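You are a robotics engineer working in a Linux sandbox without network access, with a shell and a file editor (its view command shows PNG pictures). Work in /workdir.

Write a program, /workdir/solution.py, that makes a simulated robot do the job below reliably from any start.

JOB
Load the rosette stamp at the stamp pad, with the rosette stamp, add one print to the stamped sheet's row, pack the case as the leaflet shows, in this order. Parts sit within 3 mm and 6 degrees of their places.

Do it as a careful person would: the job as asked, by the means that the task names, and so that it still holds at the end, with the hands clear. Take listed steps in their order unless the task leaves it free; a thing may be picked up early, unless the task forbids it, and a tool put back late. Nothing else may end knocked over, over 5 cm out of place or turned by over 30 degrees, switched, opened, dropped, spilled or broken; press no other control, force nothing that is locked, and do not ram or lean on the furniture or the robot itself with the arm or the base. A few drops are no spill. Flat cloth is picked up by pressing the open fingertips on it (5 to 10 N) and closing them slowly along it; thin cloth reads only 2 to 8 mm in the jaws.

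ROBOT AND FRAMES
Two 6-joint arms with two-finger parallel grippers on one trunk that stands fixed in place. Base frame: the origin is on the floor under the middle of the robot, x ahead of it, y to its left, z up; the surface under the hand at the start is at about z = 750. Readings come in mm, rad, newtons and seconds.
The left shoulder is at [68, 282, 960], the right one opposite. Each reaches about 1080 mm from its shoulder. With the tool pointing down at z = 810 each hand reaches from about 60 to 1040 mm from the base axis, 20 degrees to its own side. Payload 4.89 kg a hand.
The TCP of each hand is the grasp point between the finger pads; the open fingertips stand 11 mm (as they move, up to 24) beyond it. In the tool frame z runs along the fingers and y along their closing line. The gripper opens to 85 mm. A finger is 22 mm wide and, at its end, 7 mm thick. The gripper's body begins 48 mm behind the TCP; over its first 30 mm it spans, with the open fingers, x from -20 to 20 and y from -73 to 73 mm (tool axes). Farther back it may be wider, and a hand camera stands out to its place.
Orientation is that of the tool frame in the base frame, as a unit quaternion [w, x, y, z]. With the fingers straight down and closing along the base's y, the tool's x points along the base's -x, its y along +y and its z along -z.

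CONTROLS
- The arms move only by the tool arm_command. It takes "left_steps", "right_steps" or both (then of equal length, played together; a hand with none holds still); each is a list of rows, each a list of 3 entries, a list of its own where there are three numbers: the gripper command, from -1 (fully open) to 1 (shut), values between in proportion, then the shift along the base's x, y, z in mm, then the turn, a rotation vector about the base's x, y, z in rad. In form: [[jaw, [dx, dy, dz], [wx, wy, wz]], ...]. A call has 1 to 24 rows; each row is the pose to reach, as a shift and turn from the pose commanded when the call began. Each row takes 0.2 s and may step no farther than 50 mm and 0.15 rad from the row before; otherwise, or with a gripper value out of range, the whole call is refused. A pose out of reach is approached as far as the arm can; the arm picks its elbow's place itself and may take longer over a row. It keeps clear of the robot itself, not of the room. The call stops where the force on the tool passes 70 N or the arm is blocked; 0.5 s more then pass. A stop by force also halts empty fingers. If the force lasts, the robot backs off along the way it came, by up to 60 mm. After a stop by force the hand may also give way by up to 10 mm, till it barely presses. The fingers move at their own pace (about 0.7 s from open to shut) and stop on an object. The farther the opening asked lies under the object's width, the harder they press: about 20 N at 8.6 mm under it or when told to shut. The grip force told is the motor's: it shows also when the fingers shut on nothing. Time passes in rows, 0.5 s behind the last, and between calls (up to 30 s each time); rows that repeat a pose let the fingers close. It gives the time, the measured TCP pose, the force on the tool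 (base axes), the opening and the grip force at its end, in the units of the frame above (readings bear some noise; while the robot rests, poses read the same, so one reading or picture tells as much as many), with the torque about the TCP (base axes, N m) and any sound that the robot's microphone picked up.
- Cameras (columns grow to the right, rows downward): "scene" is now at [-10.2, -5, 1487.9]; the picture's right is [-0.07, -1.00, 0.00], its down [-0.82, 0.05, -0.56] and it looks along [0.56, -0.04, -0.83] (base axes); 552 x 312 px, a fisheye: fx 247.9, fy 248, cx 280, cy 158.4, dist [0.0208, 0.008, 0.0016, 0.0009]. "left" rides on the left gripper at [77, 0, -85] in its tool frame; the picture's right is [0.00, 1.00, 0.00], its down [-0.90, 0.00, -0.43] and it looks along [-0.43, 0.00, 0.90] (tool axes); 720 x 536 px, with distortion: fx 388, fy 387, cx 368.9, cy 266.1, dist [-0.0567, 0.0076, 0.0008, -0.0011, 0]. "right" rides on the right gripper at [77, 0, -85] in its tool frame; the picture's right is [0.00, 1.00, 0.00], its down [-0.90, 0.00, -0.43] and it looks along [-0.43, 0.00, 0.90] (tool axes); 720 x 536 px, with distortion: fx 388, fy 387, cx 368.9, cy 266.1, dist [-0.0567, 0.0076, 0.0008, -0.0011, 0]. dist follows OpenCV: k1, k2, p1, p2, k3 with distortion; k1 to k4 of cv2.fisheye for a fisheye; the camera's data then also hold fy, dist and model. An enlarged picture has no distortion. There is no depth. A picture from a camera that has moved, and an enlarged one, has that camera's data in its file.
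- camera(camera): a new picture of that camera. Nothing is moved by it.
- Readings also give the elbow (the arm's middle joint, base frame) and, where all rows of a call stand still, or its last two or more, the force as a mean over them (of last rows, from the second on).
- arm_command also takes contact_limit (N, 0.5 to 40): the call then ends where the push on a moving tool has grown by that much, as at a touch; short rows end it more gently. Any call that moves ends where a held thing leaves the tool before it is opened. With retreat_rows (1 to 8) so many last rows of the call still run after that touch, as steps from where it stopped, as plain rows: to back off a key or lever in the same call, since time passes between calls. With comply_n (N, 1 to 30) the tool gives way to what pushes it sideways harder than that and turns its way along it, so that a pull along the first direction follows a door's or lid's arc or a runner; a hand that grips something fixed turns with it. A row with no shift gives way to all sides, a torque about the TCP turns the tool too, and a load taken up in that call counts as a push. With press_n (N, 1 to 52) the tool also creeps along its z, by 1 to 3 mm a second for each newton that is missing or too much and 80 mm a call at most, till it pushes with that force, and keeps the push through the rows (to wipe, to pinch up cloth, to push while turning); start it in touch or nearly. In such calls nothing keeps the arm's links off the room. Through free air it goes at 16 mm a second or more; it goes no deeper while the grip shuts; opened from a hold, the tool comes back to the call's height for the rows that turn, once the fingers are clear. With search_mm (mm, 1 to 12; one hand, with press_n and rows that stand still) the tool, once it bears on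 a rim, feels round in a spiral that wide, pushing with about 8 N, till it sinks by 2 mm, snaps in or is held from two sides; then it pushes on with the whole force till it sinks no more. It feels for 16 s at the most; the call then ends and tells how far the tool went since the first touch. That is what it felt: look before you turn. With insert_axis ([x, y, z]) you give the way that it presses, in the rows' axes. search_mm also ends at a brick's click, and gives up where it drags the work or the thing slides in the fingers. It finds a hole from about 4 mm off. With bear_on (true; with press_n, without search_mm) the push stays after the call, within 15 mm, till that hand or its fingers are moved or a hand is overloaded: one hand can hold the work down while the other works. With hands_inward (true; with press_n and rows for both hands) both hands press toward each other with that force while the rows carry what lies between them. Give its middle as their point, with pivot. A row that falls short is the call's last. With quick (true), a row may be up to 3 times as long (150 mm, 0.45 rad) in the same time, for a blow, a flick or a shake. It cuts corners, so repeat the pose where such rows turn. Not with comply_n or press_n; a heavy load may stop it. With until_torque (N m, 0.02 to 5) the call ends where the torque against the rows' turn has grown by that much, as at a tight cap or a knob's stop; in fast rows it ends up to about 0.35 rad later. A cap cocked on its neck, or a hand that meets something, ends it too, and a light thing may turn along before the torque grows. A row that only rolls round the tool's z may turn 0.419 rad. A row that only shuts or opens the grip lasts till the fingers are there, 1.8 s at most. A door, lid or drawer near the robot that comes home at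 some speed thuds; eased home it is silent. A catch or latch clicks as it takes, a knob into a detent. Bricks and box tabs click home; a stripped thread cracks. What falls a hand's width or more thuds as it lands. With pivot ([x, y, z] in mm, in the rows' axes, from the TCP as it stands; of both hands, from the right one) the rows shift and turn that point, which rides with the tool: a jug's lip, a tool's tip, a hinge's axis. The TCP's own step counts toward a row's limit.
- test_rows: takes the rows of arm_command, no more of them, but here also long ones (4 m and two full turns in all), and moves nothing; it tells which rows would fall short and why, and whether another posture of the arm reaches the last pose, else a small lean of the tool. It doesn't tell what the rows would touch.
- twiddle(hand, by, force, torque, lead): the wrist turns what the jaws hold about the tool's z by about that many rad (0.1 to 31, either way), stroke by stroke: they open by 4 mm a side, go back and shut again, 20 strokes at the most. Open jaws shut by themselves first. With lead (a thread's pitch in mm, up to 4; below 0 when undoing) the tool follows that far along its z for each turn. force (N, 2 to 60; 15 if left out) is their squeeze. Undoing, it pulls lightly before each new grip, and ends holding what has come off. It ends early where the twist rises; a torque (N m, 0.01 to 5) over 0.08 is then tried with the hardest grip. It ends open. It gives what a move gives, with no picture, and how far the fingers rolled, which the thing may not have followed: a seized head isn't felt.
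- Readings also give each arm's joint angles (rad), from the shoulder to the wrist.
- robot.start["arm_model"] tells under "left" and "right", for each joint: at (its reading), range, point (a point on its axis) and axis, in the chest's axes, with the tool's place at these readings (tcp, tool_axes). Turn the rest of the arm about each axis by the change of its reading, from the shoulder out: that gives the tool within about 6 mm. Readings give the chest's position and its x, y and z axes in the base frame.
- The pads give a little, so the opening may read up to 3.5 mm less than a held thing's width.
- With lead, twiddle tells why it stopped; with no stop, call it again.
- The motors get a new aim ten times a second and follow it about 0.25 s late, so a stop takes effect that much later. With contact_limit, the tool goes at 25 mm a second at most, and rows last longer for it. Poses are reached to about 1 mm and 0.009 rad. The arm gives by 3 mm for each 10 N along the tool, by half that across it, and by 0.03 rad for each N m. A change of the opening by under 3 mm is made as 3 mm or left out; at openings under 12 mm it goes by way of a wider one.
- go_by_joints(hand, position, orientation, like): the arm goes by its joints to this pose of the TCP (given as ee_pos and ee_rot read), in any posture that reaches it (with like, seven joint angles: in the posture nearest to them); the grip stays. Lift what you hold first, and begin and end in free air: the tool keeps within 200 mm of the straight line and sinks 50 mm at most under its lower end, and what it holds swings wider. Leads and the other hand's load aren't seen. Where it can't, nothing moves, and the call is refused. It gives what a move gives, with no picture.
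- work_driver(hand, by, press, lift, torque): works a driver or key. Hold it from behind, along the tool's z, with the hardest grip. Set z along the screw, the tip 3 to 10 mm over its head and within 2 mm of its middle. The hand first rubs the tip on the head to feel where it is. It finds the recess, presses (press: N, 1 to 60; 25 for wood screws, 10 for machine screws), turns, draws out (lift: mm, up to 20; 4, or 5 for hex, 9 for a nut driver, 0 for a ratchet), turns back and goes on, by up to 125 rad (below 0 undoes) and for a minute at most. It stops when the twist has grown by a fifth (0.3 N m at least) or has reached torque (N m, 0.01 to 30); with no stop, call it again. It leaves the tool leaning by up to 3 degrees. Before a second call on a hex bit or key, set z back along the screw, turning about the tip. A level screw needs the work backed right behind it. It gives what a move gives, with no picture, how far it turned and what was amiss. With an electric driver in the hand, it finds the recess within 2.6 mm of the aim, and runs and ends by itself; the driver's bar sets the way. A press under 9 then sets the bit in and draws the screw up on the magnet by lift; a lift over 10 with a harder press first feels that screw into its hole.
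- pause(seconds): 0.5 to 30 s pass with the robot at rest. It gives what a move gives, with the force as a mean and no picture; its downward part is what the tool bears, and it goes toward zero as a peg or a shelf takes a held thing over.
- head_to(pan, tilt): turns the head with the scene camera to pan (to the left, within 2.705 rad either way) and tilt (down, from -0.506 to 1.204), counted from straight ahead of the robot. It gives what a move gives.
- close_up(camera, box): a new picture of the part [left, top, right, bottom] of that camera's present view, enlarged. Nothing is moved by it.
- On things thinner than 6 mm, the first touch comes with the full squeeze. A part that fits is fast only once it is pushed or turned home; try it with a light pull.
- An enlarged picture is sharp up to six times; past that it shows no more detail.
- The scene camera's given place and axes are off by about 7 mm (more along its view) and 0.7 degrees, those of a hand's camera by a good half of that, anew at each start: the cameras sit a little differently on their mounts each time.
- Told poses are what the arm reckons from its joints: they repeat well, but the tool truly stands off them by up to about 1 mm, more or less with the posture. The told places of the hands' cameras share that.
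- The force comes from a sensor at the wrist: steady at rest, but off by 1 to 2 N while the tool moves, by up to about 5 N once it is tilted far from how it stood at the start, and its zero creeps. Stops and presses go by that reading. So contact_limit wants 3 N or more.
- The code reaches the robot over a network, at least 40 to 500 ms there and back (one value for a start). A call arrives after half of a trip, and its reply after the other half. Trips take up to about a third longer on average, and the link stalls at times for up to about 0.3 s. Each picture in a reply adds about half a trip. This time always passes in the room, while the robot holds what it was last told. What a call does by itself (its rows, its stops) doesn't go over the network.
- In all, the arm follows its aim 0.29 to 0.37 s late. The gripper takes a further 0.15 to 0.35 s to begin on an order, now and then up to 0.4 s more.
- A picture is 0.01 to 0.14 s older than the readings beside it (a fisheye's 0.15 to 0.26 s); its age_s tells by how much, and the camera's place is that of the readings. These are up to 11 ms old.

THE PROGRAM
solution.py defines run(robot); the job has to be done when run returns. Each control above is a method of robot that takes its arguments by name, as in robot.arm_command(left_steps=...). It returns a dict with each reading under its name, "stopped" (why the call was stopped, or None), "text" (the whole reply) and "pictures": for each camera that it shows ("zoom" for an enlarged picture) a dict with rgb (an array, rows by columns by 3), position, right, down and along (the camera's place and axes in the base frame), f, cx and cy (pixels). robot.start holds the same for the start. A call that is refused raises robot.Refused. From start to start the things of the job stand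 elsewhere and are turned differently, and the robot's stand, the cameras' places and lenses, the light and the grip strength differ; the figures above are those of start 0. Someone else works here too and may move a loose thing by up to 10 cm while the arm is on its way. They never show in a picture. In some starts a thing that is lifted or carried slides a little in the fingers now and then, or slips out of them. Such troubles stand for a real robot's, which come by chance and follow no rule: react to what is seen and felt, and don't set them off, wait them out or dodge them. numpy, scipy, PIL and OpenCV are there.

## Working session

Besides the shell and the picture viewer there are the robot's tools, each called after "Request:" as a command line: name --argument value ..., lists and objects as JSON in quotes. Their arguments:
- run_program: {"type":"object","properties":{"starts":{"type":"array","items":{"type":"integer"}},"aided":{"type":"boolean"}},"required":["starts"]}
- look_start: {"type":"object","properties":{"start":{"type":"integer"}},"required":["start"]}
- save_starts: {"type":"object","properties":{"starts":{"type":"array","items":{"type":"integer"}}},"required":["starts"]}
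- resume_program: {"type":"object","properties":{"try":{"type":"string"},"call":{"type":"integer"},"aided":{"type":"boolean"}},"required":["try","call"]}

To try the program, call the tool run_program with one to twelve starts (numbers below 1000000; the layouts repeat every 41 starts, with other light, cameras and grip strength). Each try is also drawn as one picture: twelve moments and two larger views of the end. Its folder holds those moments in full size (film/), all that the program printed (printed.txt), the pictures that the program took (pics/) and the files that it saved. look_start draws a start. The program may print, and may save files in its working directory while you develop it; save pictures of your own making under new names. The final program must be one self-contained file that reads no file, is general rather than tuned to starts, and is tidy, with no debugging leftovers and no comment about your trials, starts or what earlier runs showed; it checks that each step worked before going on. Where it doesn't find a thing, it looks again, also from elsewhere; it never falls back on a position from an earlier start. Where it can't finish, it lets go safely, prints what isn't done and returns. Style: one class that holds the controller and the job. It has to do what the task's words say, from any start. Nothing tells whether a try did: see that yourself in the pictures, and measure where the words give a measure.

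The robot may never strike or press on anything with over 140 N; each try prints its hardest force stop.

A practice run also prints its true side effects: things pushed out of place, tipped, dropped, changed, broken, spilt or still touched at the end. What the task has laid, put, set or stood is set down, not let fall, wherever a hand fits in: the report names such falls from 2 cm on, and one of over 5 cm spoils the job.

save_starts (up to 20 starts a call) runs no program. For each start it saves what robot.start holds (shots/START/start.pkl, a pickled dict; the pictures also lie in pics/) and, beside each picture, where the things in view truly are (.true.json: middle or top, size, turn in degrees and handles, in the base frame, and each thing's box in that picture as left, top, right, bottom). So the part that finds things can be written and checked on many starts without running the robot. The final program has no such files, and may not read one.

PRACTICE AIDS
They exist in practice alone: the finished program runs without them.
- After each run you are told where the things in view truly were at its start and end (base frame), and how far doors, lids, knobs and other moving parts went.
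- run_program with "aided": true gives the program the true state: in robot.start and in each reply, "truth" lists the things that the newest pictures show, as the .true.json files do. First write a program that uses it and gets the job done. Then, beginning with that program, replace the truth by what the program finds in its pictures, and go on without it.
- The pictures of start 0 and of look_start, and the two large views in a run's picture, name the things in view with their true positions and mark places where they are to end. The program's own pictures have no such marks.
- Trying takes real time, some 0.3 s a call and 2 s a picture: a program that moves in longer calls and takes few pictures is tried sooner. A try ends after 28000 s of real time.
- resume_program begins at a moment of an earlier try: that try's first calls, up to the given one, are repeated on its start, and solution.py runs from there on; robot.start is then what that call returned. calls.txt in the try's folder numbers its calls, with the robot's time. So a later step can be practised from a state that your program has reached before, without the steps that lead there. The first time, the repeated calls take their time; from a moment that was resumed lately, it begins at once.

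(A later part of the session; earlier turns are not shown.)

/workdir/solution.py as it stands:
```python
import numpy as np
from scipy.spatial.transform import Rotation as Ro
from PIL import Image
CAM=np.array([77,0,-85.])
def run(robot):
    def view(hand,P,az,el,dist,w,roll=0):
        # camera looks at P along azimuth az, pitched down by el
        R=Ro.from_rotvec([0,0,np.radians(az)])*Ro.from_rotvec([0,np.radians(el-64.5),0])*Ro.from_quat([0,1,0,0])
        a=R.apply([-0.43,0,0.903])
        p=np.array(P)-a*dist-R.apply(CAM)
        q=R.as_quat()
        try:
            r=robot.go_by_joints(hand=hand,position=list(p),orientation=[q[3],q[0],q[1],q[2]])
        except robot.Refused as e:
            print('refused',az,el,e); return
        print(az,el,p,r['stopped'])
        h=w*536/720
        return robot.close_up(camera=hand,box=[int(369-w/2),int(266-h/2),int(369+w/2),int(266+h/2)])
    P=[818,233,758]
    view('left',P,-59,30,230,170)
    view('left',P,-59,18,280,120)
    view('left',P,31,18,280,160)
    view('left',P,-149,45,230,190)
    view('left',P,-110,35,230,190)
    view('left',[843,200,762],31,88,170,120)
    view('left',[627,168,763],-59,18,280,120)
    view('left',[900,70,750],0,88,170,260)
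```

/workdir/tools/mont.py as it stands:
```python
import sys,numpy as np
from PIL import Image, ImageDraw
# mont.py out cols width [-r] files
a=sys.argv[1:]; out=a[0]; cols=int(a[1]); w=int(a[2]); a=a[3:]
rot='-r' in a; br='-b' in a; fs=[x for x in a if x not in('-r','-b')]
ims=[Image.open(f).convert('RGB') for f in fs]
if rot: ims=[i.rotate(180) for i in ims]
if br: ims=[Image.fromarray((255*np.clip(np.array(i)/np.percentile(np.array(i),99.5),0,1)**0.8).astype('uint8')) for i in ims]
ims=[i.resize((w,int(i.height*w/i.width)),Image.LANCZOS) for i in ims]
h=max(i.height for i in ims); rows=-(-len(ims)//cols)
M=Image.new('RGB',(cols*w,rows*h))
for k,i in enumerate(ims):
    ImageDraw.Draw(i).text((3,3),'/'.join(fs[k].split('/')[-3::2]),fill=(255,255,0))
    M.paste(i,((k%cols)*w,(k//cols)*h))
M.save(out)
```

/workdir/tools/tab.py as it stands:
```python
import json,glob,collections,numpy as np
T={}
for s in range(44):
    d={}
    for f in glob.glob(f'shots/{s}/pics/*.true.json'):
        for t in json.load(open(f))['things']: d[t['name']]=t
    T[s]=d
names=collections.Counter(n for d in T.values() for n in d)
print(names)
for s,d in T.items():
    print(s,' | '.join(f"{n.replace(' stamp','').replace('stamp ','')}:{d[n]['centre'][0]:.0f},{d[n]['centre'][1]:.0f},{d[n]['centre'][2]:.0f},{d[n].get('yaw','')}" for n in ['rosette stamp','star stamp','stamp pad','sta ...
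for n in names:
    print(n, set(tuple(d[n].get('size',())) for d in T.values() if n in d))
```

View /workdir/pics/a.png

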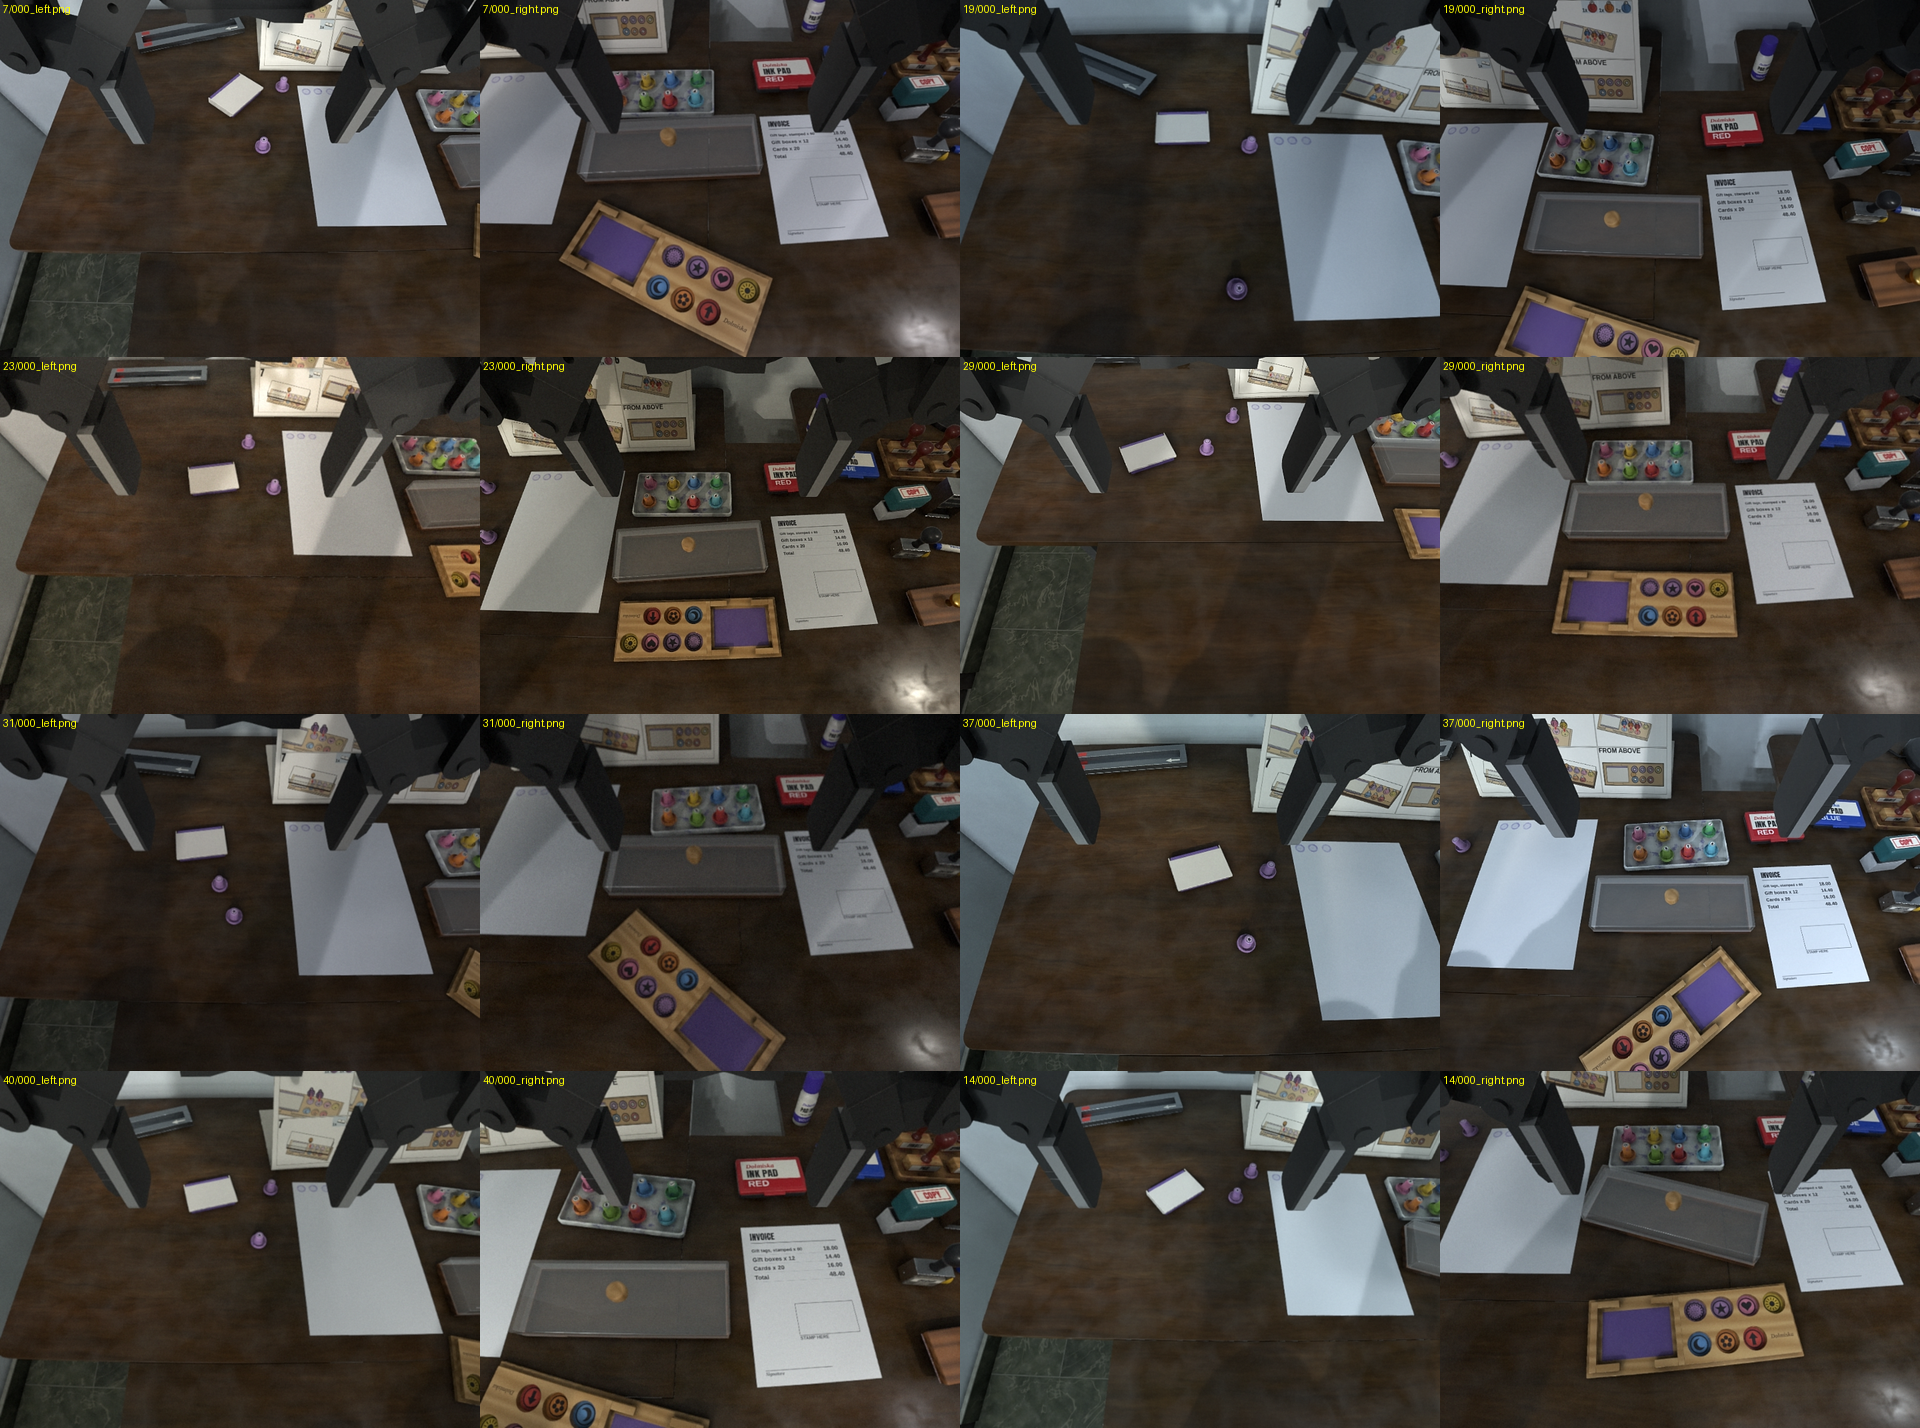

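```bash
cd /workdir
cat > tools/xlib.py <<'E'
import numpy as np
from scipy.spatial.transform import Rotation as Ro
np.set_printoptions(precision=2,suppress=True,linewidth=200)
R0=np.diag([-1.,1,-1])
def Rz(a): return Ro.from_rotvec([0,0,np.radians(a)]).as_matrix()
def tool(yaw,lean=0,roll=0): return Rz(yaw)@Ro.from_rotvec([0,-np.radians(lean),0]).as_matrix()@Ro.from_rotvec([np.radians(roll),0,0]).as_matrix()@R0
def tip(w): return 11+np.sqrt(57.5**2-(w/2-5.5)**2)-44
class X:
    def __init__(s,robot):
        s.r=robot; s.s=dict(robot.start); s.jaw={'left':85,'right':85}; s.T={}; s.upd(robot.start)
    def upd(s,r):
        s.s.update(r)
        for t in r.get('truth',[]) if isinstance(r.get('truth',[]),list) else r['truth']['things']: s.T[t['name']]=t
        return r
    def pose(s,h):
        q=s.s[h+'_ee_rot']; return Ro.from_quat(q[1:]+q[:1]).as_matrix(),np.array(s.s[h+'_ee_pos'])
    def move(s,h,p=None,R=None,w=None,step=45,hold=0,**k):
        R1,p1=s.pose(h)
        if w is not None: s.jaw[h]=w
        d=np.zeros(3) if p is None else np.array(p)-p1
        v=np.zeros(3) if R is None else Ro.from_matrix(R@R1.T).as_rotvec()
        n=int(max(1,np.ceil(np.linalg.norm(d)/step),np.ceil(np.linalg.norm(v)/0.14)))
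        n=min(n,24-hold)
        j=1-2*s.jaw[h]/85
        rows=[[j,list(d*min(i+1,n)/n),list(v*min(i+1,n)/n)] for i in range(n+hold)]
        r=s.upd(s.r.arm_command(**{h+'_steps':rows},**k))
        return r
    def rel(s,h,d,**k): return s.move(h,s.pose(h)[1]+d,**k)
    def say(s,h,tag=''):
        print(tag,'t',s.s['time'],'p',s.s[h+'_ee_pos'],'F',s.s[h+'_ft_force'],'w',s.s[h+'_opening'],'g',s.s[h+'_gripper_force'],'stop',s.s['stopped'])
    def cam(s,h): return s.upd(s.r.camera(camera=h))['pictures'][h]
    def zoom(s,h,P,w):
        R,p=s.pose(h); d=R.T@(np.array(P)-p)-[77,0,-85]
        z=d@[-0.431,0,0.902]; u=368.9+388*d[1]/z; v=266+387*(d@[-0.902,0,-0.431])/z; hh=w*536/720
        u=np.clip(u,w/2,720-w/2); v=np.clip(v,hh/2,536-hh/2)
        return s.upd(s.r.close_up(camera=h,box=[int(u-w/2),int(v-hh/2),int(u+w/2),int(v+hh/2)]))
    def t(s,*ns):
        for n in ns:
            t=s.T[n]; print('   ',n,t['centre'],t.get('yaw'),t.get('tilt'),t.get('foot_top_z'))
    def fr(s,n):
        t=s.T[n]; return np.array(t['centre']),t['yaw']
E
cat > tools/x1.py <<'E'
def run(robot):
    x=X(robot); h='left'
    print(type(robot.start['truth']))
    for w in (85,63,40,12,0):
        x.move(h,[640,330,750+tip(w)+8],tool(0),w=w,hold=2); x.say(h,'above')
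        r=x.rel(h,[0,0,-14],step=1,contact_limit=4); x.say(h,f'touch w={w} model {750+tip(w):.1f}')
        if w==85: print(r['text'])
        x.rel(h,[0,0,10])
    c,a=x.fr('stamp pad lid')
    th=0
    g=c+Rz(a)@[-46-11+5,0,0]
    R=tool(a+90+th)@Rz(90)
    R=tool(a)
    x.move(h,[g[0],g[1],830],R,w=76)
    x.move(h,[g[0],g[1],765-6+tip(63)],R,step=10,contact_limit=5); x.say(h,'down')
    x.zoom(h,c,500)
    x.move(h,w=0); x.say(h,'grip')
    x.zoom(h,c,500); x.t('stamp pad','stamp pad lid')
    x.rel(h,[0,0,30],step=5); x.say(h,'lift')
    x.zoom(h,c+[0,0,15],600); x.t('stamp pad','stamp pad lid')
    x.move(h,[620,330,810],tool(-90),step=20); x.say(h,'carry')
    x.cam(h); x.t('stamp pad','stamp pad lid')
    x.rel(h,[0,0,-40],step=2,contact_limit=3); x.say(h,'set')
    x.move(h,w=76); x.rel(h,[0,0,60]); x.cam(h); x.t('stamp pad','stamp pad lid')
    c,a=x.fr('stamp pad')
    x.move(h,[c[0]+10,c[1],860],tool(a+90,-10),w=85)
    x.zoom(h,c,300)
    x.move(h,[c[0]-60,c[1]-40,840],tool(a+90,30),w=85)
    x.zoom(h,c,300)
E
cat tools/xlib.py tools/x1.py > solution.py
```

```text
(no output)
```

Request:
run_program --starts '[0]' --aided true

```text
start 0: the program ran to its end; ended at 55 s after 32 calls; force stops 0; side effects: none; picture: runs/008_start0/film.png
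truly, at the start (base frame, mm): rosette stamp middle [869.0, 141.0, 763.0], turned -109.0 degrees; stamp pad middle [818.0, 233.0, 757.0], turned -59.0 degrees; stamped sheet middle [772.0, 9.0, 750.0], its own corners [[624.0, 115.0, 750.0], [623.0, -95.0, 750.0], [920.0, -96.0, 750.0], [921.0, 114.0, 750.0]], 100% lying open; stamp case middle [561.0, -235.0, 756.0], turned -85.0 degrees; stamp pad lid middle [817.0, 233.0, 758.0], turned -59.0 degrees; star stamp middle [627.0, 168.0, 763.0], turned -60.0 degrees; heart stamp middle [880.0, -197.0, 767.0], turned -70.0 degrees; sun stamp middle [870.0, -243.0, 767.0], turned -106.0 degrees; moon stamp middle [867.0, -284.0, 767.0], turned -77.0 degrees; flower stamp middle [838.0, -193.0, 767.0], turned -70.0 degrees; arrow stamp middle [822.0, -278.0, 767.0], turned -87.0 degrees; clear hood middle [706.0, -248.0, 778.0], turned -82.0 degrees; invoice middle [705.0, -475.0, 750.0], its own corners [[596.0, -407.0, 750.0], [604.0, -555.0, 750.0], [814.0, -544.0, 750.0], [806.0, -396.0, 750.0]], 100% lying open; drop stamp middle [817.0, -321.0, 767.0], turned -121.0 degrees; tick stamp middle [860.0, -330.0, 767.0], turned -100.0 degrees; leaf stamp middle [826.0, -239.0, 767.0], turned -73.0 degrees
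truly, at the end (base frame, mm): stamp pad middle [818.0, 233.0, 757.0], turned -59.0 degrees; stamped sheet middle [772.0, 9.0, 750.0], its own corners [[624.0, 115.0, 750.0], [623.0, -95.0, 750.0], [920.0, -96.0, 750.0], [921.0, 114.0, 750.0]], 100% lying open; stamp case middle [561.0, -235.0, 756.0], turned -85.0 degrees; stamp pad lid middle [620.0, 278.0, 756.0], turned -90.0 degrees; star stamp middle [627.0, 168.0, 763.0], turned -60.0 degrees; heart stamp middle [880.0, -197.0, 767.0], turned -70.0 degrees; sun stamp middle [870.0, -243.0, 767.0], turned -106.0 degrees; moon stamp middle [867.0, -284.0, 767.0], turned -77.0 degrees; flower stamp middle [838.0, -193.0, 767.0], turned -70.0 degrees; arrow stamp middle [822.0, -278.0, 767.0], turned -87.0 degrees; clear hood middle [706.0, -248.0, 778.0], turned -82.0 degrees; invoice middle [705.0, -475.0, 750.0], its own corners [[596.0, -407.0, 750.0], [604.0, -555.0, 750.0], [814.0, -544.0, 750.0], [806.0, -396.0, 750.0]], 100% lying open; drop stamp middle [817.0, -321.0, 767.0], turned -121.0 degrees; steel chase middle [1078.0, 321.0, 757.0], turned -118.0 degrees; tick stamp middle [860.0, -330.0, 767.0], turned -100.0 degrees; leaf stamp middle [826.0, -239.0, 767.0], turned -73.0 degrees
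hand): the force on the tool changed by as much as was asked; the commanded pose now lies on the row's line, as far along as the tool got
above t 7.7 p [639.9, 329.6, 776.7] F [0.0, 0.1, 0.4] w 63.2 g 0.1 stop None
touch w=63 model 768.3 t 10.4 p [639.9, 329.7, 768.4] F [-0.1, 0.4, 0.4] w 63.2 g 0.1 stop stopped in row 10 (left hand): the force on the tool changed by as much as was asked; the commanded pose now lies on the row's line, as far along as the tool got
above t 12.8 p [640.1, 330.6, 781.1] F [0.3, 0.0, 0.4] w 40.6 g 0.1 stop None
touch w=40 model 772.6 t 15.5 p [640.1, 330.5, 772.7] F [0.3, 0.5, 1.0] w 40.6 g 0.2 stop stopped in row 10 (left hand): the force on the tool changed by as much as was asked; the commanded pose now lies on the row's line, as far along as the tool got
above t 17.9 p [640.2, 330.4, 782.1] F [0.2, 0.3, 0.3] w 12.5 g 0.1 stop None
touch w=12 model 774.5 t 20.8 p [640.1, 329.8, 774.4] F [0.6, 0.4, 0.9] w 12.5 g 0.0 stop stopped in row 11 (left hand): the force on the tool changed by as much as was asked; the commanded pose now lies on the row's line, as far along as the tool got
above t 23.2 p [640.1, 329.6, 782.9] F [0.4, -0.1, 0.0] w 0.0 g 14.0 stop None
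touch w=0 model 774.2 t 26.1 p [639.9, 329.8, 774.2] F [0.2, 0.1, 0.7] w 0.0 g 14.5 stop stopped in row 11 (left hand): the force on the tool changed by as much as was asked; the commanded pose now lies on the row's line, as far along as the tool got
down t 32.5 p [790.8, 277.3, 777.4] F [-0.3, -0.1, 0.6] w 76.0 g 0.1 stop None
grip t 34.9 p [790.9, 277.3, 777.6] F [-0.2, -0.2, 0.6] w 63.2 g 19.8 stop None
    stamp pad [818.0, 233.0, 757.0] -59.0 0 [750.0, 764.0]
    stamp pad lid [817.0, 233.0, 758.0] -59.0 0 [752.0, 765.0]
lift t 37.2 p [790.6, 277.2, 806.5] F [-0.2, 0.1, -1.1] w 63.2 g 20.2 stop None
    stamp pad [818.0, 233.0, 757.0] -59.0 0 [750.0, 764.0]
    stamp pad lid [817.0, 233.0, 788.0] -59.0 0 [781.0, 794.0]
carry t 40.2 p [620.3, 330.6, 810.9] F [0.8, 0.4, -0.1] w 63.2 g 19.3 stop None
    stamp pad [818.0, 233.0, 757.0] -59.0 0 [750.0, 764.0]
    stamp pad lid [620.0, 279.0, 791.0] -90.0 0 [785.0, 798.0]
set t 45.1 p [620.0, 330.4, 775.7] F [-0.2, 0.2, 1.6] w 63.2 g 19.6 stop stopped in row 20 (left hand): the force on the tool changed by as much as was asked; the commanded pose now lies on the row's line, as far along as the tool got
    stamp pad [818.0, 233.0, 757.0] -59.0 0 [750.0, 764.0]
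    stamp pad lid [620.0, 278.0, 756.0] -90.0 0 [750.0, 763.0]
```

```bash
cd /workdir/runs/008_start0/; head -26 printed.txt | cut -c1-200; cd pics; python3 /workdir/tools/mont.py /workdir/pics/a.png 4 480 -r -b $(ls *.png | grep -v ^000)
```

```text
<class 'list'>
above t 2.5 p [639.6, 330.4, 768.9] F [0.2, 0.0, 0.6] w 85.0 g 0.1 stop None
touch w=85 model 761.0 t 5.3 p [639.7, 330.5, 761.2] F [0.5, -0.4, 0.3] w 85.0 g 0.0 stop stopped in row 10 (left hand): the force on the tool changed by as much as was asked; the commanded pose now l
time: 5.3
left_ee_pos: [639.7, 330.5, 761.2]
left_ee_rot: [0.0, 0.0, 1.0, 0.0]
left_ft_force: [0.5, -0.4, 0.3]
left_moment: [0.04, 0.07, 0.01]
left_opening: 85.0
left_gripper_force: 0.0
left_joint angles: [-0.077, 0.583, 0.0, 1.909, 2.492, 1.571, -0.077]
left_elbow: [293.1, 431.0, 1315.0]
right_ee_pos: [625.9, -372.0, 1053.5]
right_ee_rot: [0.001, 0.0, 1.0, -0.002]
right_ft_force: [0.1, -0.3, 0.3]
right_moment: [0.05, 0.01, 0.0]
right_opening: 85.0
right_gripper_force: 0.0
right_joint angles: [-0.152, 0.162, 0.0, 1.625, 1.789, 1.573, -0.152]
right_elbow: [128.9, -424.1, 1378.9]
left joints allow a turn about the tool's z of: [2.967, -3.142]
chest position: [0.0, -0.1, 960.1]
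chest axes: [[1.0, 0.0, 0.0], [0.0, 1.0, 0.0], [0.0, 0.0, 1.0]]
head pan, tilt: [-0.066, 0.974]
stopped in row 10 (left hand): the force on the tool changed by as much as was asked; the commanded pose now lies on the row's line, as far along as the tool got
above t 7.7 p [639.9, 329.6, 776.7] F [0.0, 0.1, 0.4] w 63.2 g 0.1 stop None
```

View /workdir/pics/a.png

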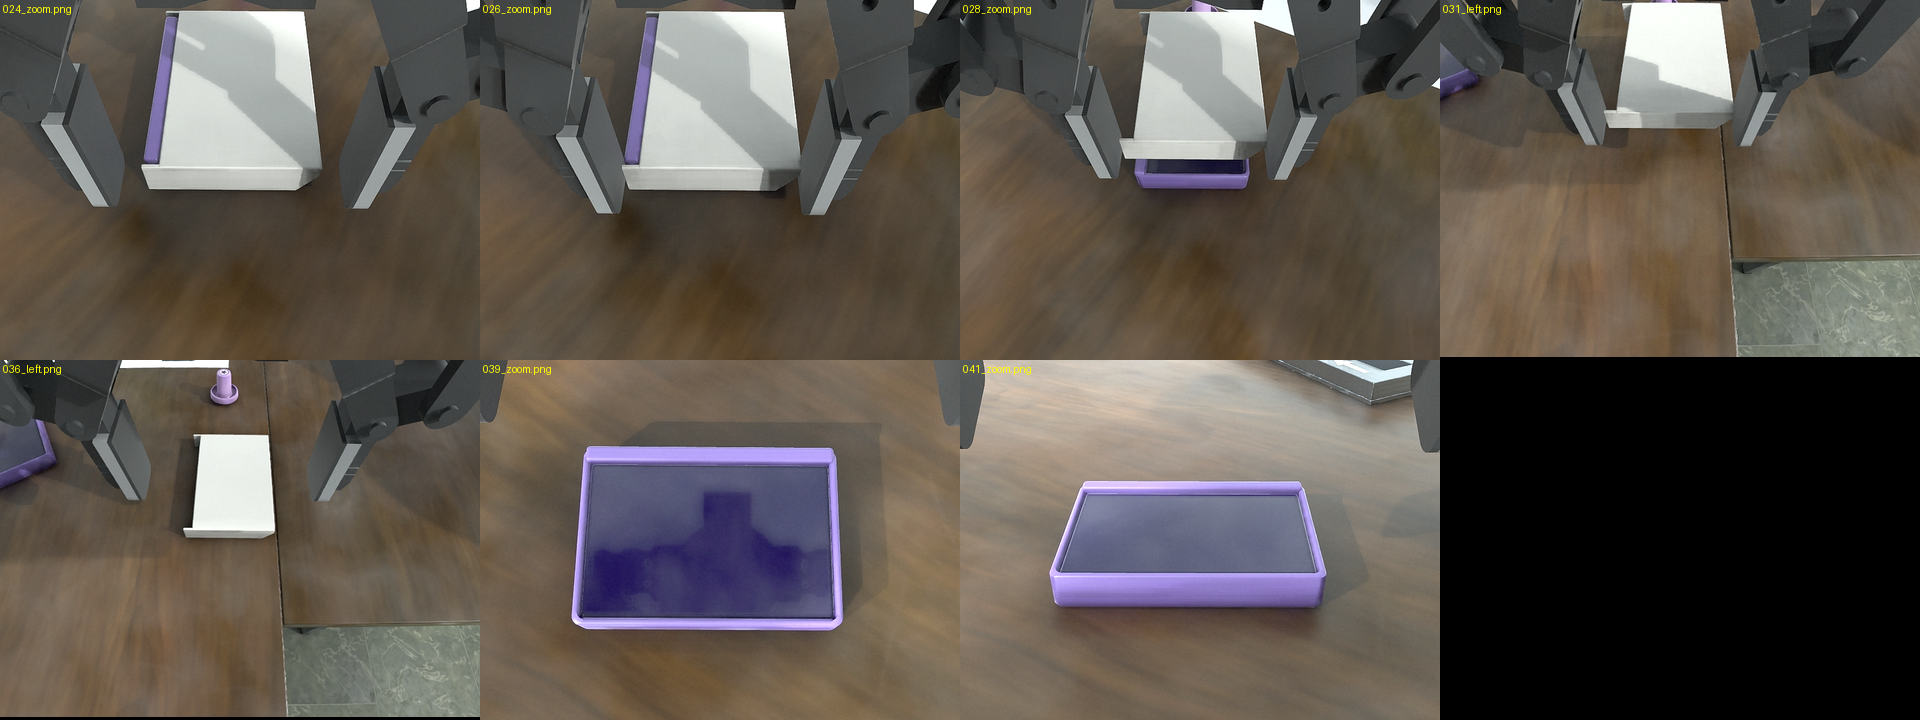

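```bash
cd /workdir; cat > tools/cam.py <<'E'
import json,numpy as np,cv2
from PIL import Image
np.set_printoptions(precision=2,suppress=True,linewidth=200)
def load(f):
    c=json.load(open(f.replace('.png','.json'))); c={k:(np.array(v) if isinstance(v,list) else v) for k,v in c.items()}
    c['rgb']=np.array(Image.open(f).convert('RGB')); return c
def KD(c): return np.array([[c['f'],0,c['cx']],[0,c.get('fy',c['f']),c['cy']],[0,0,1]]),np.array(c.get('dist',np.zeros(5)),float)
def M(c): return np.array([c['right'],c['down'],c['along']])
def back(c,uv,z):
    K,D=KD(c); n=cv2.undistortPoints(np.array(uv,float).reshape(-1,1,2),K,D).reshape(-1,2)
    d=np.c_[n,np.ones(len(n))]@M(c); return c['position']+d*((z-c['position'][2])/d[:,2])[:,None]
def proj(c,P):
    K,D=KD(c); Q=(np.array(P,float).reshape(-1,3)-c['position'])@M(c).T
    return cv2.projectPoints(Q,np.zeros(3),np.zeros(3),K,D)[0].reshape(-1,2)
def ortho(c,ctr,yaw,size,ppm):
    a=np.radians(yaw); u=(np.arange(int(size[0]*ppm))+.5)/ppm-size[0]/2; v=size[1]/2-(np.arange(int(size[1]*ppm))+.5)/ppm
    U,V=np.meshgrid(u,v); P=np.stack([ctr[0]+U*np.cos(a)-V*np.sin(a),ctr[1]+U*np.sin(a)+V*np.cos(a),0*U+ctr[2]],-1)
    uv=proj(c,P).reshape(U.shape+(2,)).astype('float32')
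    return cv2.remap(c['rgb'],uv[...,0],uv[...,1],cv2.INTER_CUBIC)
E
python3 -c "
import sys; sys.path.insert(0,'tools')
from cam import *
c=load('runs/005_start0/pics/007_left.png')
print(back(c,[[406,113.5],[436,114],[464,114],[479,129],[242,127]],750))
"
cat > tools/x2.py <<'E'
def run(robot):
    x=X(robot); h='left'
    x.move(h,[900,70,870],tool(0,-5),w=85)
    x.zoom(h,[905,70,750],240); x.zoom(h,[905,70,750],120)
    c,a=np.array([869,141,763.]),0
    x.move(h,[c[0],c[1],830],tool(0),w=30,hold=2)
    x.zoom(h,c,200)
    x.move(h,[c[0],c[1],750+12+24.5],step=10,contact_limit=5); x.say(h,'down')
    x.move(h,w=0); x.say(h,'grip')
    x.zoom(h,c,200); x.t('rosette stamp')
    x.rel(h,[0,0,30],step=10); x.say(h,'lift')
    x.zoom(h,c+[0,0,30],200); x.t('rosette stamp')
    x.move(h,[818,233,816],step=30)
    x.rel(h,[0,0,-30],step=3,contact_limit=3); x.say(h,'felt')
    r=x.move(h,hold=7,press_n=10); x.say(h,'press'); print(r['text'][-400:])
    x.zoom(h,[818,233,770],200); x.t('rosette stamp','stamp pad')
    x.rel(h,[0,0,25],step=5); x.say(h,'lift')
    x.zoom(h,[818,233,780],300); x.t('rosette stamp','stamp pad')
    x.move(h,[905,22,810],step=30)
    x.rel(h,[0,0,-15],step=5); x.say(h,'over')
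    x.rel(h,[0,0,-12],step=1,contact_limit=3); x.say(h,'paper')
    r=x.move(h,hold=7,press_n=10); x.say(h,'press'); print(r['text'][-400:])
    x.rel(h,[0,0,20],step=3); x.say(h,'lift')
    x.move(h,[869,141,800],step=30)
    x.rel(h,[0,0,-20],step=1,contact_limit=3); x.say(h,'desk')
    x.move(h,w=30); x.rel(h,[0,0,40])
    x.move(h,[900,70,870],tool(0,-5),w=85)
    x.cam(h)
    x.zoom(h,[905,60,750],260); x.zoom(h,[905,30,750],120); print(x.T['stamped sheet'],x.T['rosette stamp'])
E
cat tools/xlib.py tools/x2.py > solution.py
```

```text
[[906.42  52.15 750.  ]
 [906.66  77.77 750.  ]
 [906.3  101.72 750.  ]
 [922.08 118.46 750.  ]
 [920.34 -91.22 750.  ]]
```

Request:
resume_program --try "runs/008_start0" --call 32 --aided true

```text
start 0: the program ran to its end; ended at 97 s after 29 calls; force stops 0; side effects: none; picture: runs/009_start0/film.png
truly, at the start (base frame, mm): rosette stamp middle [869.0, 141.0, 763.0], turned -109.0 degrees; stamp pad middle [818.0, 233.0, 757.0], turned -59.0 degrees; stamped sheet middle [772.0, 9.0, 750.0], its own corners [[624.0, 115.0, 750.0], [623.0, -95.0, 750.0], [920.0, -96.0, 750.0], [921.0, 114.0, 750.0]], 100% lying open; stamp case middle [561.0, -235.0, 756.0], turned -85.0 degrees; stamp pad lid middle [817.0, 233.0, 758.0], turned -59.0 degrees; star stamp middle [627.0, 168.0, 763.0], turned -60.0 degrees; heart stamp middle [880.0, -197.0, 767.0], turned -70.0 degrees; sun stamp middle [870.0, -243.0, 767.0], turned -106.0 degrees; moon stamp middle [867.0, -284.0, 767.0], turned -77.0 degrees; flower stamp middle [838.0, -193.0, 767.0], turned -70.0 degrees; arrow stamp middle [822.0, -278.0, 767.0], turned -87.0 degrees; clear hood middle [706.0, -248.0, 778.0], turned -82.0 degrees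; invoice middle [705.0, -475.0, 750.0], its own corners [[596.0, -407.0, 750.0], [604.0, -555.0, 750.0], [814.0, -544.0, 750.0], [806.0, -396.0, 750.0]], 100% lying open; drop stamp middle [817.0, -321.0, 767.0], turned -121.0 degrees; tick stamp middle [860.0, -330.0, 767.0], turned -100.0 degrees; leaf stamp middle [826.0, -239.0, 767.0], turned -73.0 degrees
truly, at the end (base frame, mm): rosette stamp middle [869.0, 141.0, 763.0], turned -109.0 degrees; stamp pad middle [818.0, 233.0, 757.0], turned -59.0 degrees; stamped sheet middle [772.0, 9.0, 750.0], its own corners [[624.0, 115.0, 750.0], [623.0, -95.0, 750.0], [920.0, -96.0, 750.0], [921.0, 114.0, 750.0]], 100% lying open; stamp case middle [561.0, -235.0, 756.0], turned -85.0 degrees; heart stamp middle [880.0, -197.0, 767.0], turned -70.0 degrees; sun stamp middle [870.0, -243.0, 767.0], turned -106.0 degrees; moon stamp middle [867.0, -284.0, 767.0], turned -77.0 degrees; flower stamp middle [838.0, -193.0, 767.0], turned -70.0 degrees; arrow stamp middle [822.0, -278.0, 767.0], turned -87.0 degrees; clear hood middle [706.0, -248.0, 778.0], turned -82.0 degrees; leaflet middle [1084.0, -63.0, 883.0], turned -90.0 degrees; steel chase middle [1078.0, 321.0, 757.0], turned -118.0 degrees; invoice middle [705.0, -475.0, 750.0], its own corners [[596.0, -407.0, 750.0], [604.0, -555.0, 750.0], [814.0, -544.0, 750.0], [806.0, -396.0, 750.0]], 100% lying open; leaf stamp middle [826.0, -239.0, 767.0], turned -73.0 degrees; drop stamp middle [817.0, -321.0, 767.0], turned -121.0 degrees; picture stamp tray middle [848.0, -260.0, 756.0], turned -99.0 degrees
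hand): the force on the tool changed by as much as was asked; the commanded pose now lies on the row's line, as far along as the tool got
press t 71.8 p [819.0, 232.6, 798.0] F [-2.5, 0.2, 10.3] w 13.3 g 20.0 stop None
 -0.23]
right_moment: [0.03, 0.0, 0.0]
right_opening: 85.0
right_gripper_force: 0.0
right_joint angles: [-0.152, 0.162, 0.0, 1.625, 1.789, 1.573, -0.152]
right_elbow: [128.9, -424.1, 1379.1]
left joints allow a turn about the tool's z of: [3.142, -2.967]
chest position: [-0.3, -0.2, 960.1]
chest axes: [[1.0, 0.0, 0.0003], [0.0, 1.0, 0.0001], [-0.0003, -0.0001, 1.0]]
head pan, tilt: [-0.066, 0.974]
    rosette stamp [819.0, 232.0, 775.0] -109.0 0 [762.0, 789.0]
    stamp pad [819.0, 233.0, 757.0] -59.0 0 [750.0, 764.0]
lift t 73.9 p [818.0, 232.6, 817.8] F [-0.3, 0.5, 0.3] w 13.3 g 19.7 stop None
    rosette stamp [818.0, 232.0, 795.0] -109.0 0 [782.0, 809.0]
    stamp pad [818.0, 233.0, 757.0] -59.0 0 [750.0, 764.0]
over t 78.1 p [898.4, 36.6, 795.8] F [0.6, -0.2, 1.1] w 13.3 g 20.2 stop None
paper t 81.6 p [898.2, 36.7, 786.5] F [0.6, 0.8, 1.1] w 13.3 g 19.4 stop stopped in row 12 (left hand): the force on the tool changed by as much as was asked; the commanded pose now lies on the row's line, as far along as the tool got
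press t 84.0 p [898.3, 36.7, 786.4] F [0.1, 1.0, 9.4] w 13.3 g 19.9 stop None
0.62, -0.31]
right_moment: [0.08, -0.03, 0.0]
right_opening: 85.0
right_gripper_force: 0.1
right_joint angles: [-0.152, 0.162, 0.0, 1.625, 1.789, 1.573, -0.152]
right_elbow: [129.0, -423.2, 1379.1]
left joints allow a turn about the tool's z of: [3.316, -2.618]
chest position: [-0.2, -0.1, 960.1]
chest axes: [[1.0, 0.0, 0.0003], [0.0, 1.0, 0.0], [-0.0003, 0.0, 1.0]]
head pan, tilt: [-0.066, 0.974]
lift t 86.2 p [898.5, 36.7, 801.1] F [-0.2, 0.2, -0.2] w 13.3 g 20.2 stop None
desk t 91.8 p [868.9, 141.2, 786.2] F [-0.1, 0.1, 1.3] w 13.3 g 19.2 stop stopped in row 17 (left hand): the force on the tool changed by as much as was asked; the commanded pose now lies on the row's line, as far along as the tool got
{'name': 'stamped sheet', 'centre': [772.0, 9.0, 750.0], 'corners': [[920.0, -96.0, 750.0], [921.0, 114.0, 750.0], [624.0, 115.0, 750.0], [623.0, -95.0, 750.0]], 'top_z': 750.0, 'own_corners': [[624.0, 115.0, 750.0], [623.0, -95.0, 750.0], [920.0, -96.0, 750.0], [921.0, 114.0, 750.0]], 'lies_open': 1.0} {'name': 'rosette stamp', 'centre': [869.0, 141.0, 763.0], 'size': [27.0, 27.0, 27.0], 'yaw': -109.0, 'tilt': 0, 'foot_top_z': [750.0, 777.0]}
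```

```bash
cd /workdir/runs/009_start0/; grep -v "^right_\|^chest\|^head\|^left j" printed.txt | cut -c1-160 | head -12; cd pics; python3 /workdir/tools/mont.py /workdir/pics/a.png 4 480 -r -b $(ls *.png | grep -v ^000)
```

```text
down t 61.9 p [869.0, 140.6, 786.4] F [0.5, 0.6, 0.0] w 29.6 g 0.0 stop None
grip t 63.5 p [869.0, 140.7, 786.4] F [0.2, 0.4, -0.2] w 13.3 g 19.8 stop None
    rosette stamp [869.0, 141.0, 764.0] -109.0 0 [750.0, 777.0]
lift t 65.2 p [869.1, 141.0, 816.7] F [0.1, 0.3, 0.0] w 13.3 g 19.9 stop None
    rosette stamp [869.0, 141.0, 794.0] -109.0 0 [780.0, 807.0]
felt t 69.5 p [818.5, 232.8, 798.1] F [-0.9, -0.1, 1.7] w 13.3 g 19.6 stop stopped in row 8 (left hand): the force on the tool changed by as much as was asked; 
press t 71.8 p [819.0, 232.6, 798.0] F [-2.5, 0.2, 10.3] w 13.3 g 20.0 stop None
 -0.23]
    rosette stamp [819.0, 232.0, 775.0] -109.0 0 [762.0, 789.0]
    stamp pad [819.0, 233.0, 757.0] -59.0 0 [750.0, 764.0]
lift t 73.9 p [818.0, 232.6, 817.8] F [-0.3, 0.5, 0.3] w 13.3 g 19.7 stop None
    rosette stamp [818.0, 232.0, 795.0] -109.0 0 [782.0, 809.0]
```

View /workdir/pics/a.png

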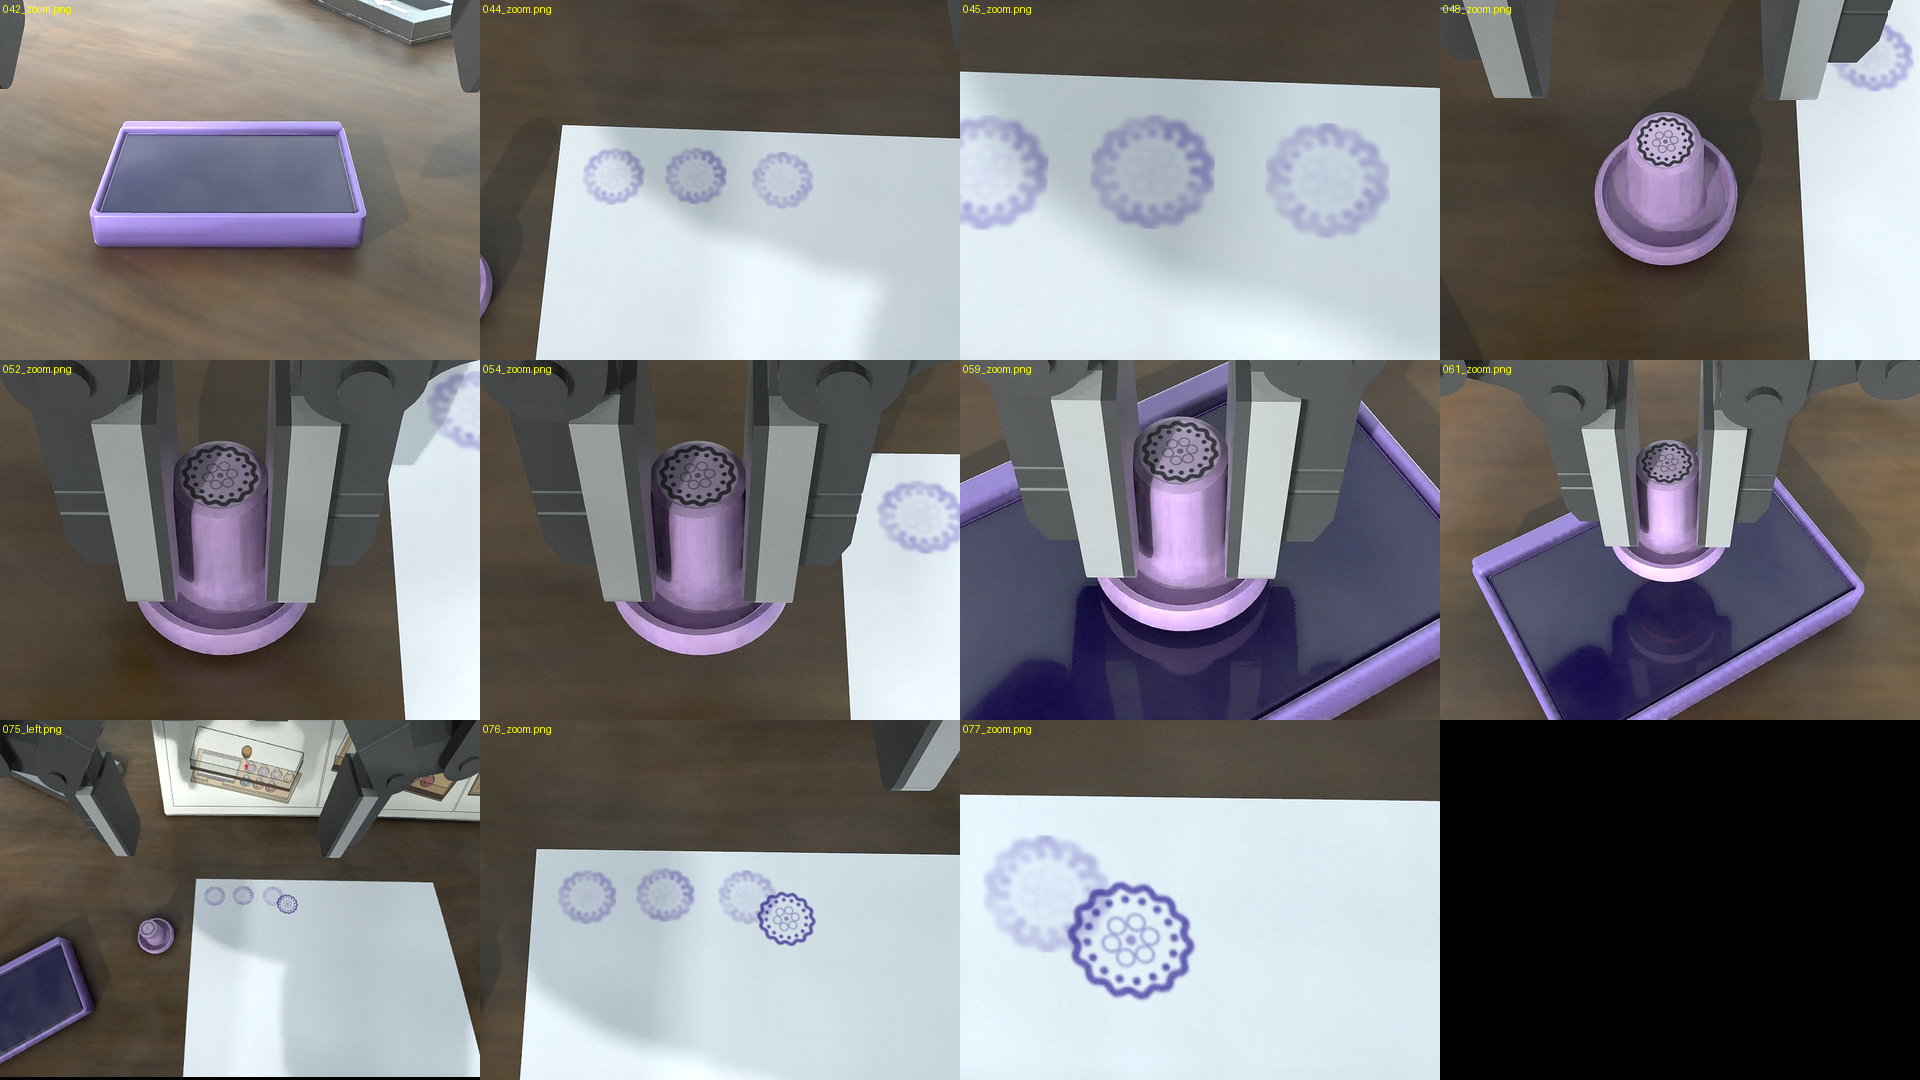

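```bash
cd /workdir
cat > tools/x3.py <<'E'
def run(robot):
    x=X(robot); h='left'
    x.move('right',[450,-650,1050])
    def view(P,az,el,dist,w=None,plain=True):
        R=tool(az,64.5-el); a=R@[-0.431,0,0.902]
        p=np.array(P)-a*dist-R@[77,0,-85]
        x.move(h,[p[0],p[1],max(p[2],900)],R); x.move(h,p,R,hold=1)
        if plain: c=x.cam(h)
        if w: c=x.zoom(h,P,w)['pictures']['zoom']
        R,p=x.pose(h); print(az,el,p,R.T@(c['position']-p),R.T@c['along'],R.T@c['right'],x.s['stopped'])
    C=[561,-235,760]
    view(C,0,75,240,460)
    view(C,5,88,240,460)
    view(C,-85,65,260,600)
    view(C,-150,65,260,600)
    view(C,60,65,260,600)
    view(C,0,40,260,460)
    view(C,-85,30,300,200)
    view([555,-160,760],5,88,200,260,False)
    view([566,-290,760],5,88,200,300,False)
    H=[706,-248,775]
    view(H,8,85,260,440)
    view(H,8,30,300,400)
    view(H,-82,20,330,160)
E
cat tools/xlib.py tools/x3.py > solution.py
```

```text
(no output)
```

Request:
run_program --starts '[0]' --aided true

```text
start 0: the program ran to its end; ended at 55 s after 47 calls; force stops 0; side effects: none; picture: runs/010_start0/film.png
truly, at the start (base frame, mm): rosette stamp middle [869.0, 141.0, 763.0], turned -109.0 degrees; stamp pad middle [818.0, 233.0, 757.0], turned -59.0 degrees; stamped sheet middle [772.0, 9.0, 750.0], its own corners [[624.0, 115.0, 750.0], [623.0, -95.0, 750.0], [920.0, -96.0, 750.0], [921.0, 114.0, 750.0]], 100% lying open; stamp case middle [561.0, -235.0, 756.0], turned -85.0 degrees; stamp pad lid middle [817.0, 233.0, 758.0], turned -59.0 degrees; star stamp middle [627.0, 168.0, 763.0], turned -60.0 degrees; heart stamp middle [880.0, -197.0, 767.0], turned -70.0 degrees; sun stamp middle [870.0, -243.0, 767.0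], turned -106.0 degrees; moon stamp middle [867.0, -284.0, 767.0], turned -77.0 degrees; flower stamp middle [838.0, -193.0, 767.0], turned -70.0 degrees; arrow stamp middle [822.0, -278.0, 767.0], turned -87.0 degrees; clear hood middle [706.0, -248.0, 778.0], turned -82.0 degrees; invoice middle [705.0, -475.0, 750.0], its own corners [[596.0, -407.0, 750.0], [604.0, -555.0, 750.0], [814.0, -544.0, 750.0], [806.0, -396.0, 750.0]], 100% lying open; drop stamp middle [817.0, -321.0, 767.0], turned -121.0 degrees; tick stamp middle [860.0, -330.0, 767.0], turned -100.0 degrees; leaf stamp middle [826.0, -239.0, 767.0], turned -73.0 degrees
truly, at the end (base frame, mm): stamped sheet middle [772.0, 9.0, 750.0], its own corners [[624.0, 115.0, 750.0], [623.0, -95.0, 750.0], [920.0, -96.0, 750.0], [921.0, 114.0, 750.0]], 100% lying open; stamp case middle [561.0, -235.0, 756.0], turned -85.0 degrees; heart stamp middle [880.0, -197.0, 767.0], turned -70.0 degrees; sun stamp middle [870.0, -243.0, 767.0], turned -106.0 degrees; moon stamp middle [867.0, -284.0, 767.0], turned -77.0 degrees; flower stamp middle [838.0, -193.0, 767.0], turned -70.0 degrees; arrow stamp middle [822.0, -278.0, 767.0], turned -87.0 degrees; clear hood middle [706.0, -248.0, 778.0], turned -82.0 degrees; leaf stamp middle [826.0, -239.0, 767.0], turned -73.0 degrees; picture stamp tray middle [848.0, -260.0, 756.0], turned -99.0 degrees; drop stamp middle [817.0, -321.0, 767.0], turned -121.0 degrees; rocker blotter middle [630.0, -665.0, 778.0], turned -84.0 degrees; tick stamp middle [860.0, -330.0, 767.0], turned -100.0 degrees; phrase stamp middle [730.0, -635.0, 794.0], turned -95.0 degrees; leaflet middle [1084.0, -63.0, 883.0], turned -90.0 degrees; phrase stamp wheel middle [730.0, -639.0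, 762.0], turned to 0.0 degrees (shut 0.0, open 270.0)
truly, parts that move: phrase stamp wheel turns from 0 (shut) to 270 (open) degrees: 0 at the start, 0 to 0 on the way, 0 at the end; seal press lever turns from 0 (shut) to 31 (open) degrees: -0 at the start, -0 to -0 on the way, -0 at the end
0 75 [ 558.7 -236.4  894. ] [ 75.73   0.16 -84.93] [-0.43 -0.    0.9 ] [0. 1. 0.] None
5 88 [ 588.7 -231.4  890. ] [ 75.96  -0.07 -85.  ] [-0.43  0.    0.9 ] [0. 1. 0.] None
-85 65 [ 557.9 -201.2  909.4] [ 76.49   1.01 -84.95] [-0.43  0.    0.9 ] [0. 1. 0.] None
-150 65 [ 590.6 -217.7  910.1] [ 77.65   0.22 -84.41] [-0.43 -0.    0.9 ] [0. 1. 0.] None
60 65 [ 566.9 -241.6  909.6] [ 77.6   -1.28 -84.86] [-0.43  0.    0.9 ] [0. 1. 0.] None
0 40 [ 564.9 -242.6  910. ] [ 77.4   -0.98 -84.51] [-0.43 -0.    0.9 ] [0. 1. 0.] None
-85 30 [547.5 -87.1 882.9] [ 76.86   1.03 -84.84] [-0.43  0.    0.9 ] [0. 1. 0.] None
5 88 [ 584.5 -157.6  850.9] [ 75.65  -0.29 -85.24] [-0.43 -0.    0.9 ] [0. 1. 0.] None
5 88 [ 590.3 -242.5  878.7] [ 75.87   0.09 -85.24] [-0.43  0.    0.9 ] [-0.  1. -0.] None
8 85 [ 594.5 -241.3  880.8] [ 75.94  -0.4  -85.27] [-0.43  0.    0.9 ] [ 0.  1. -0.] None
8 30 [ 559.3 -268.4  898.7] [ 76.09  -0.02 -84.1 ] [-0.43 -0.    0.9 ] [-0.  1.  0.] None
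-82 20 [679.4 -53.9 880.7] [ 76.61   0.94 -84.58] [-0.43  0.    0.9 ] [ 0.  1. -0.] None
```

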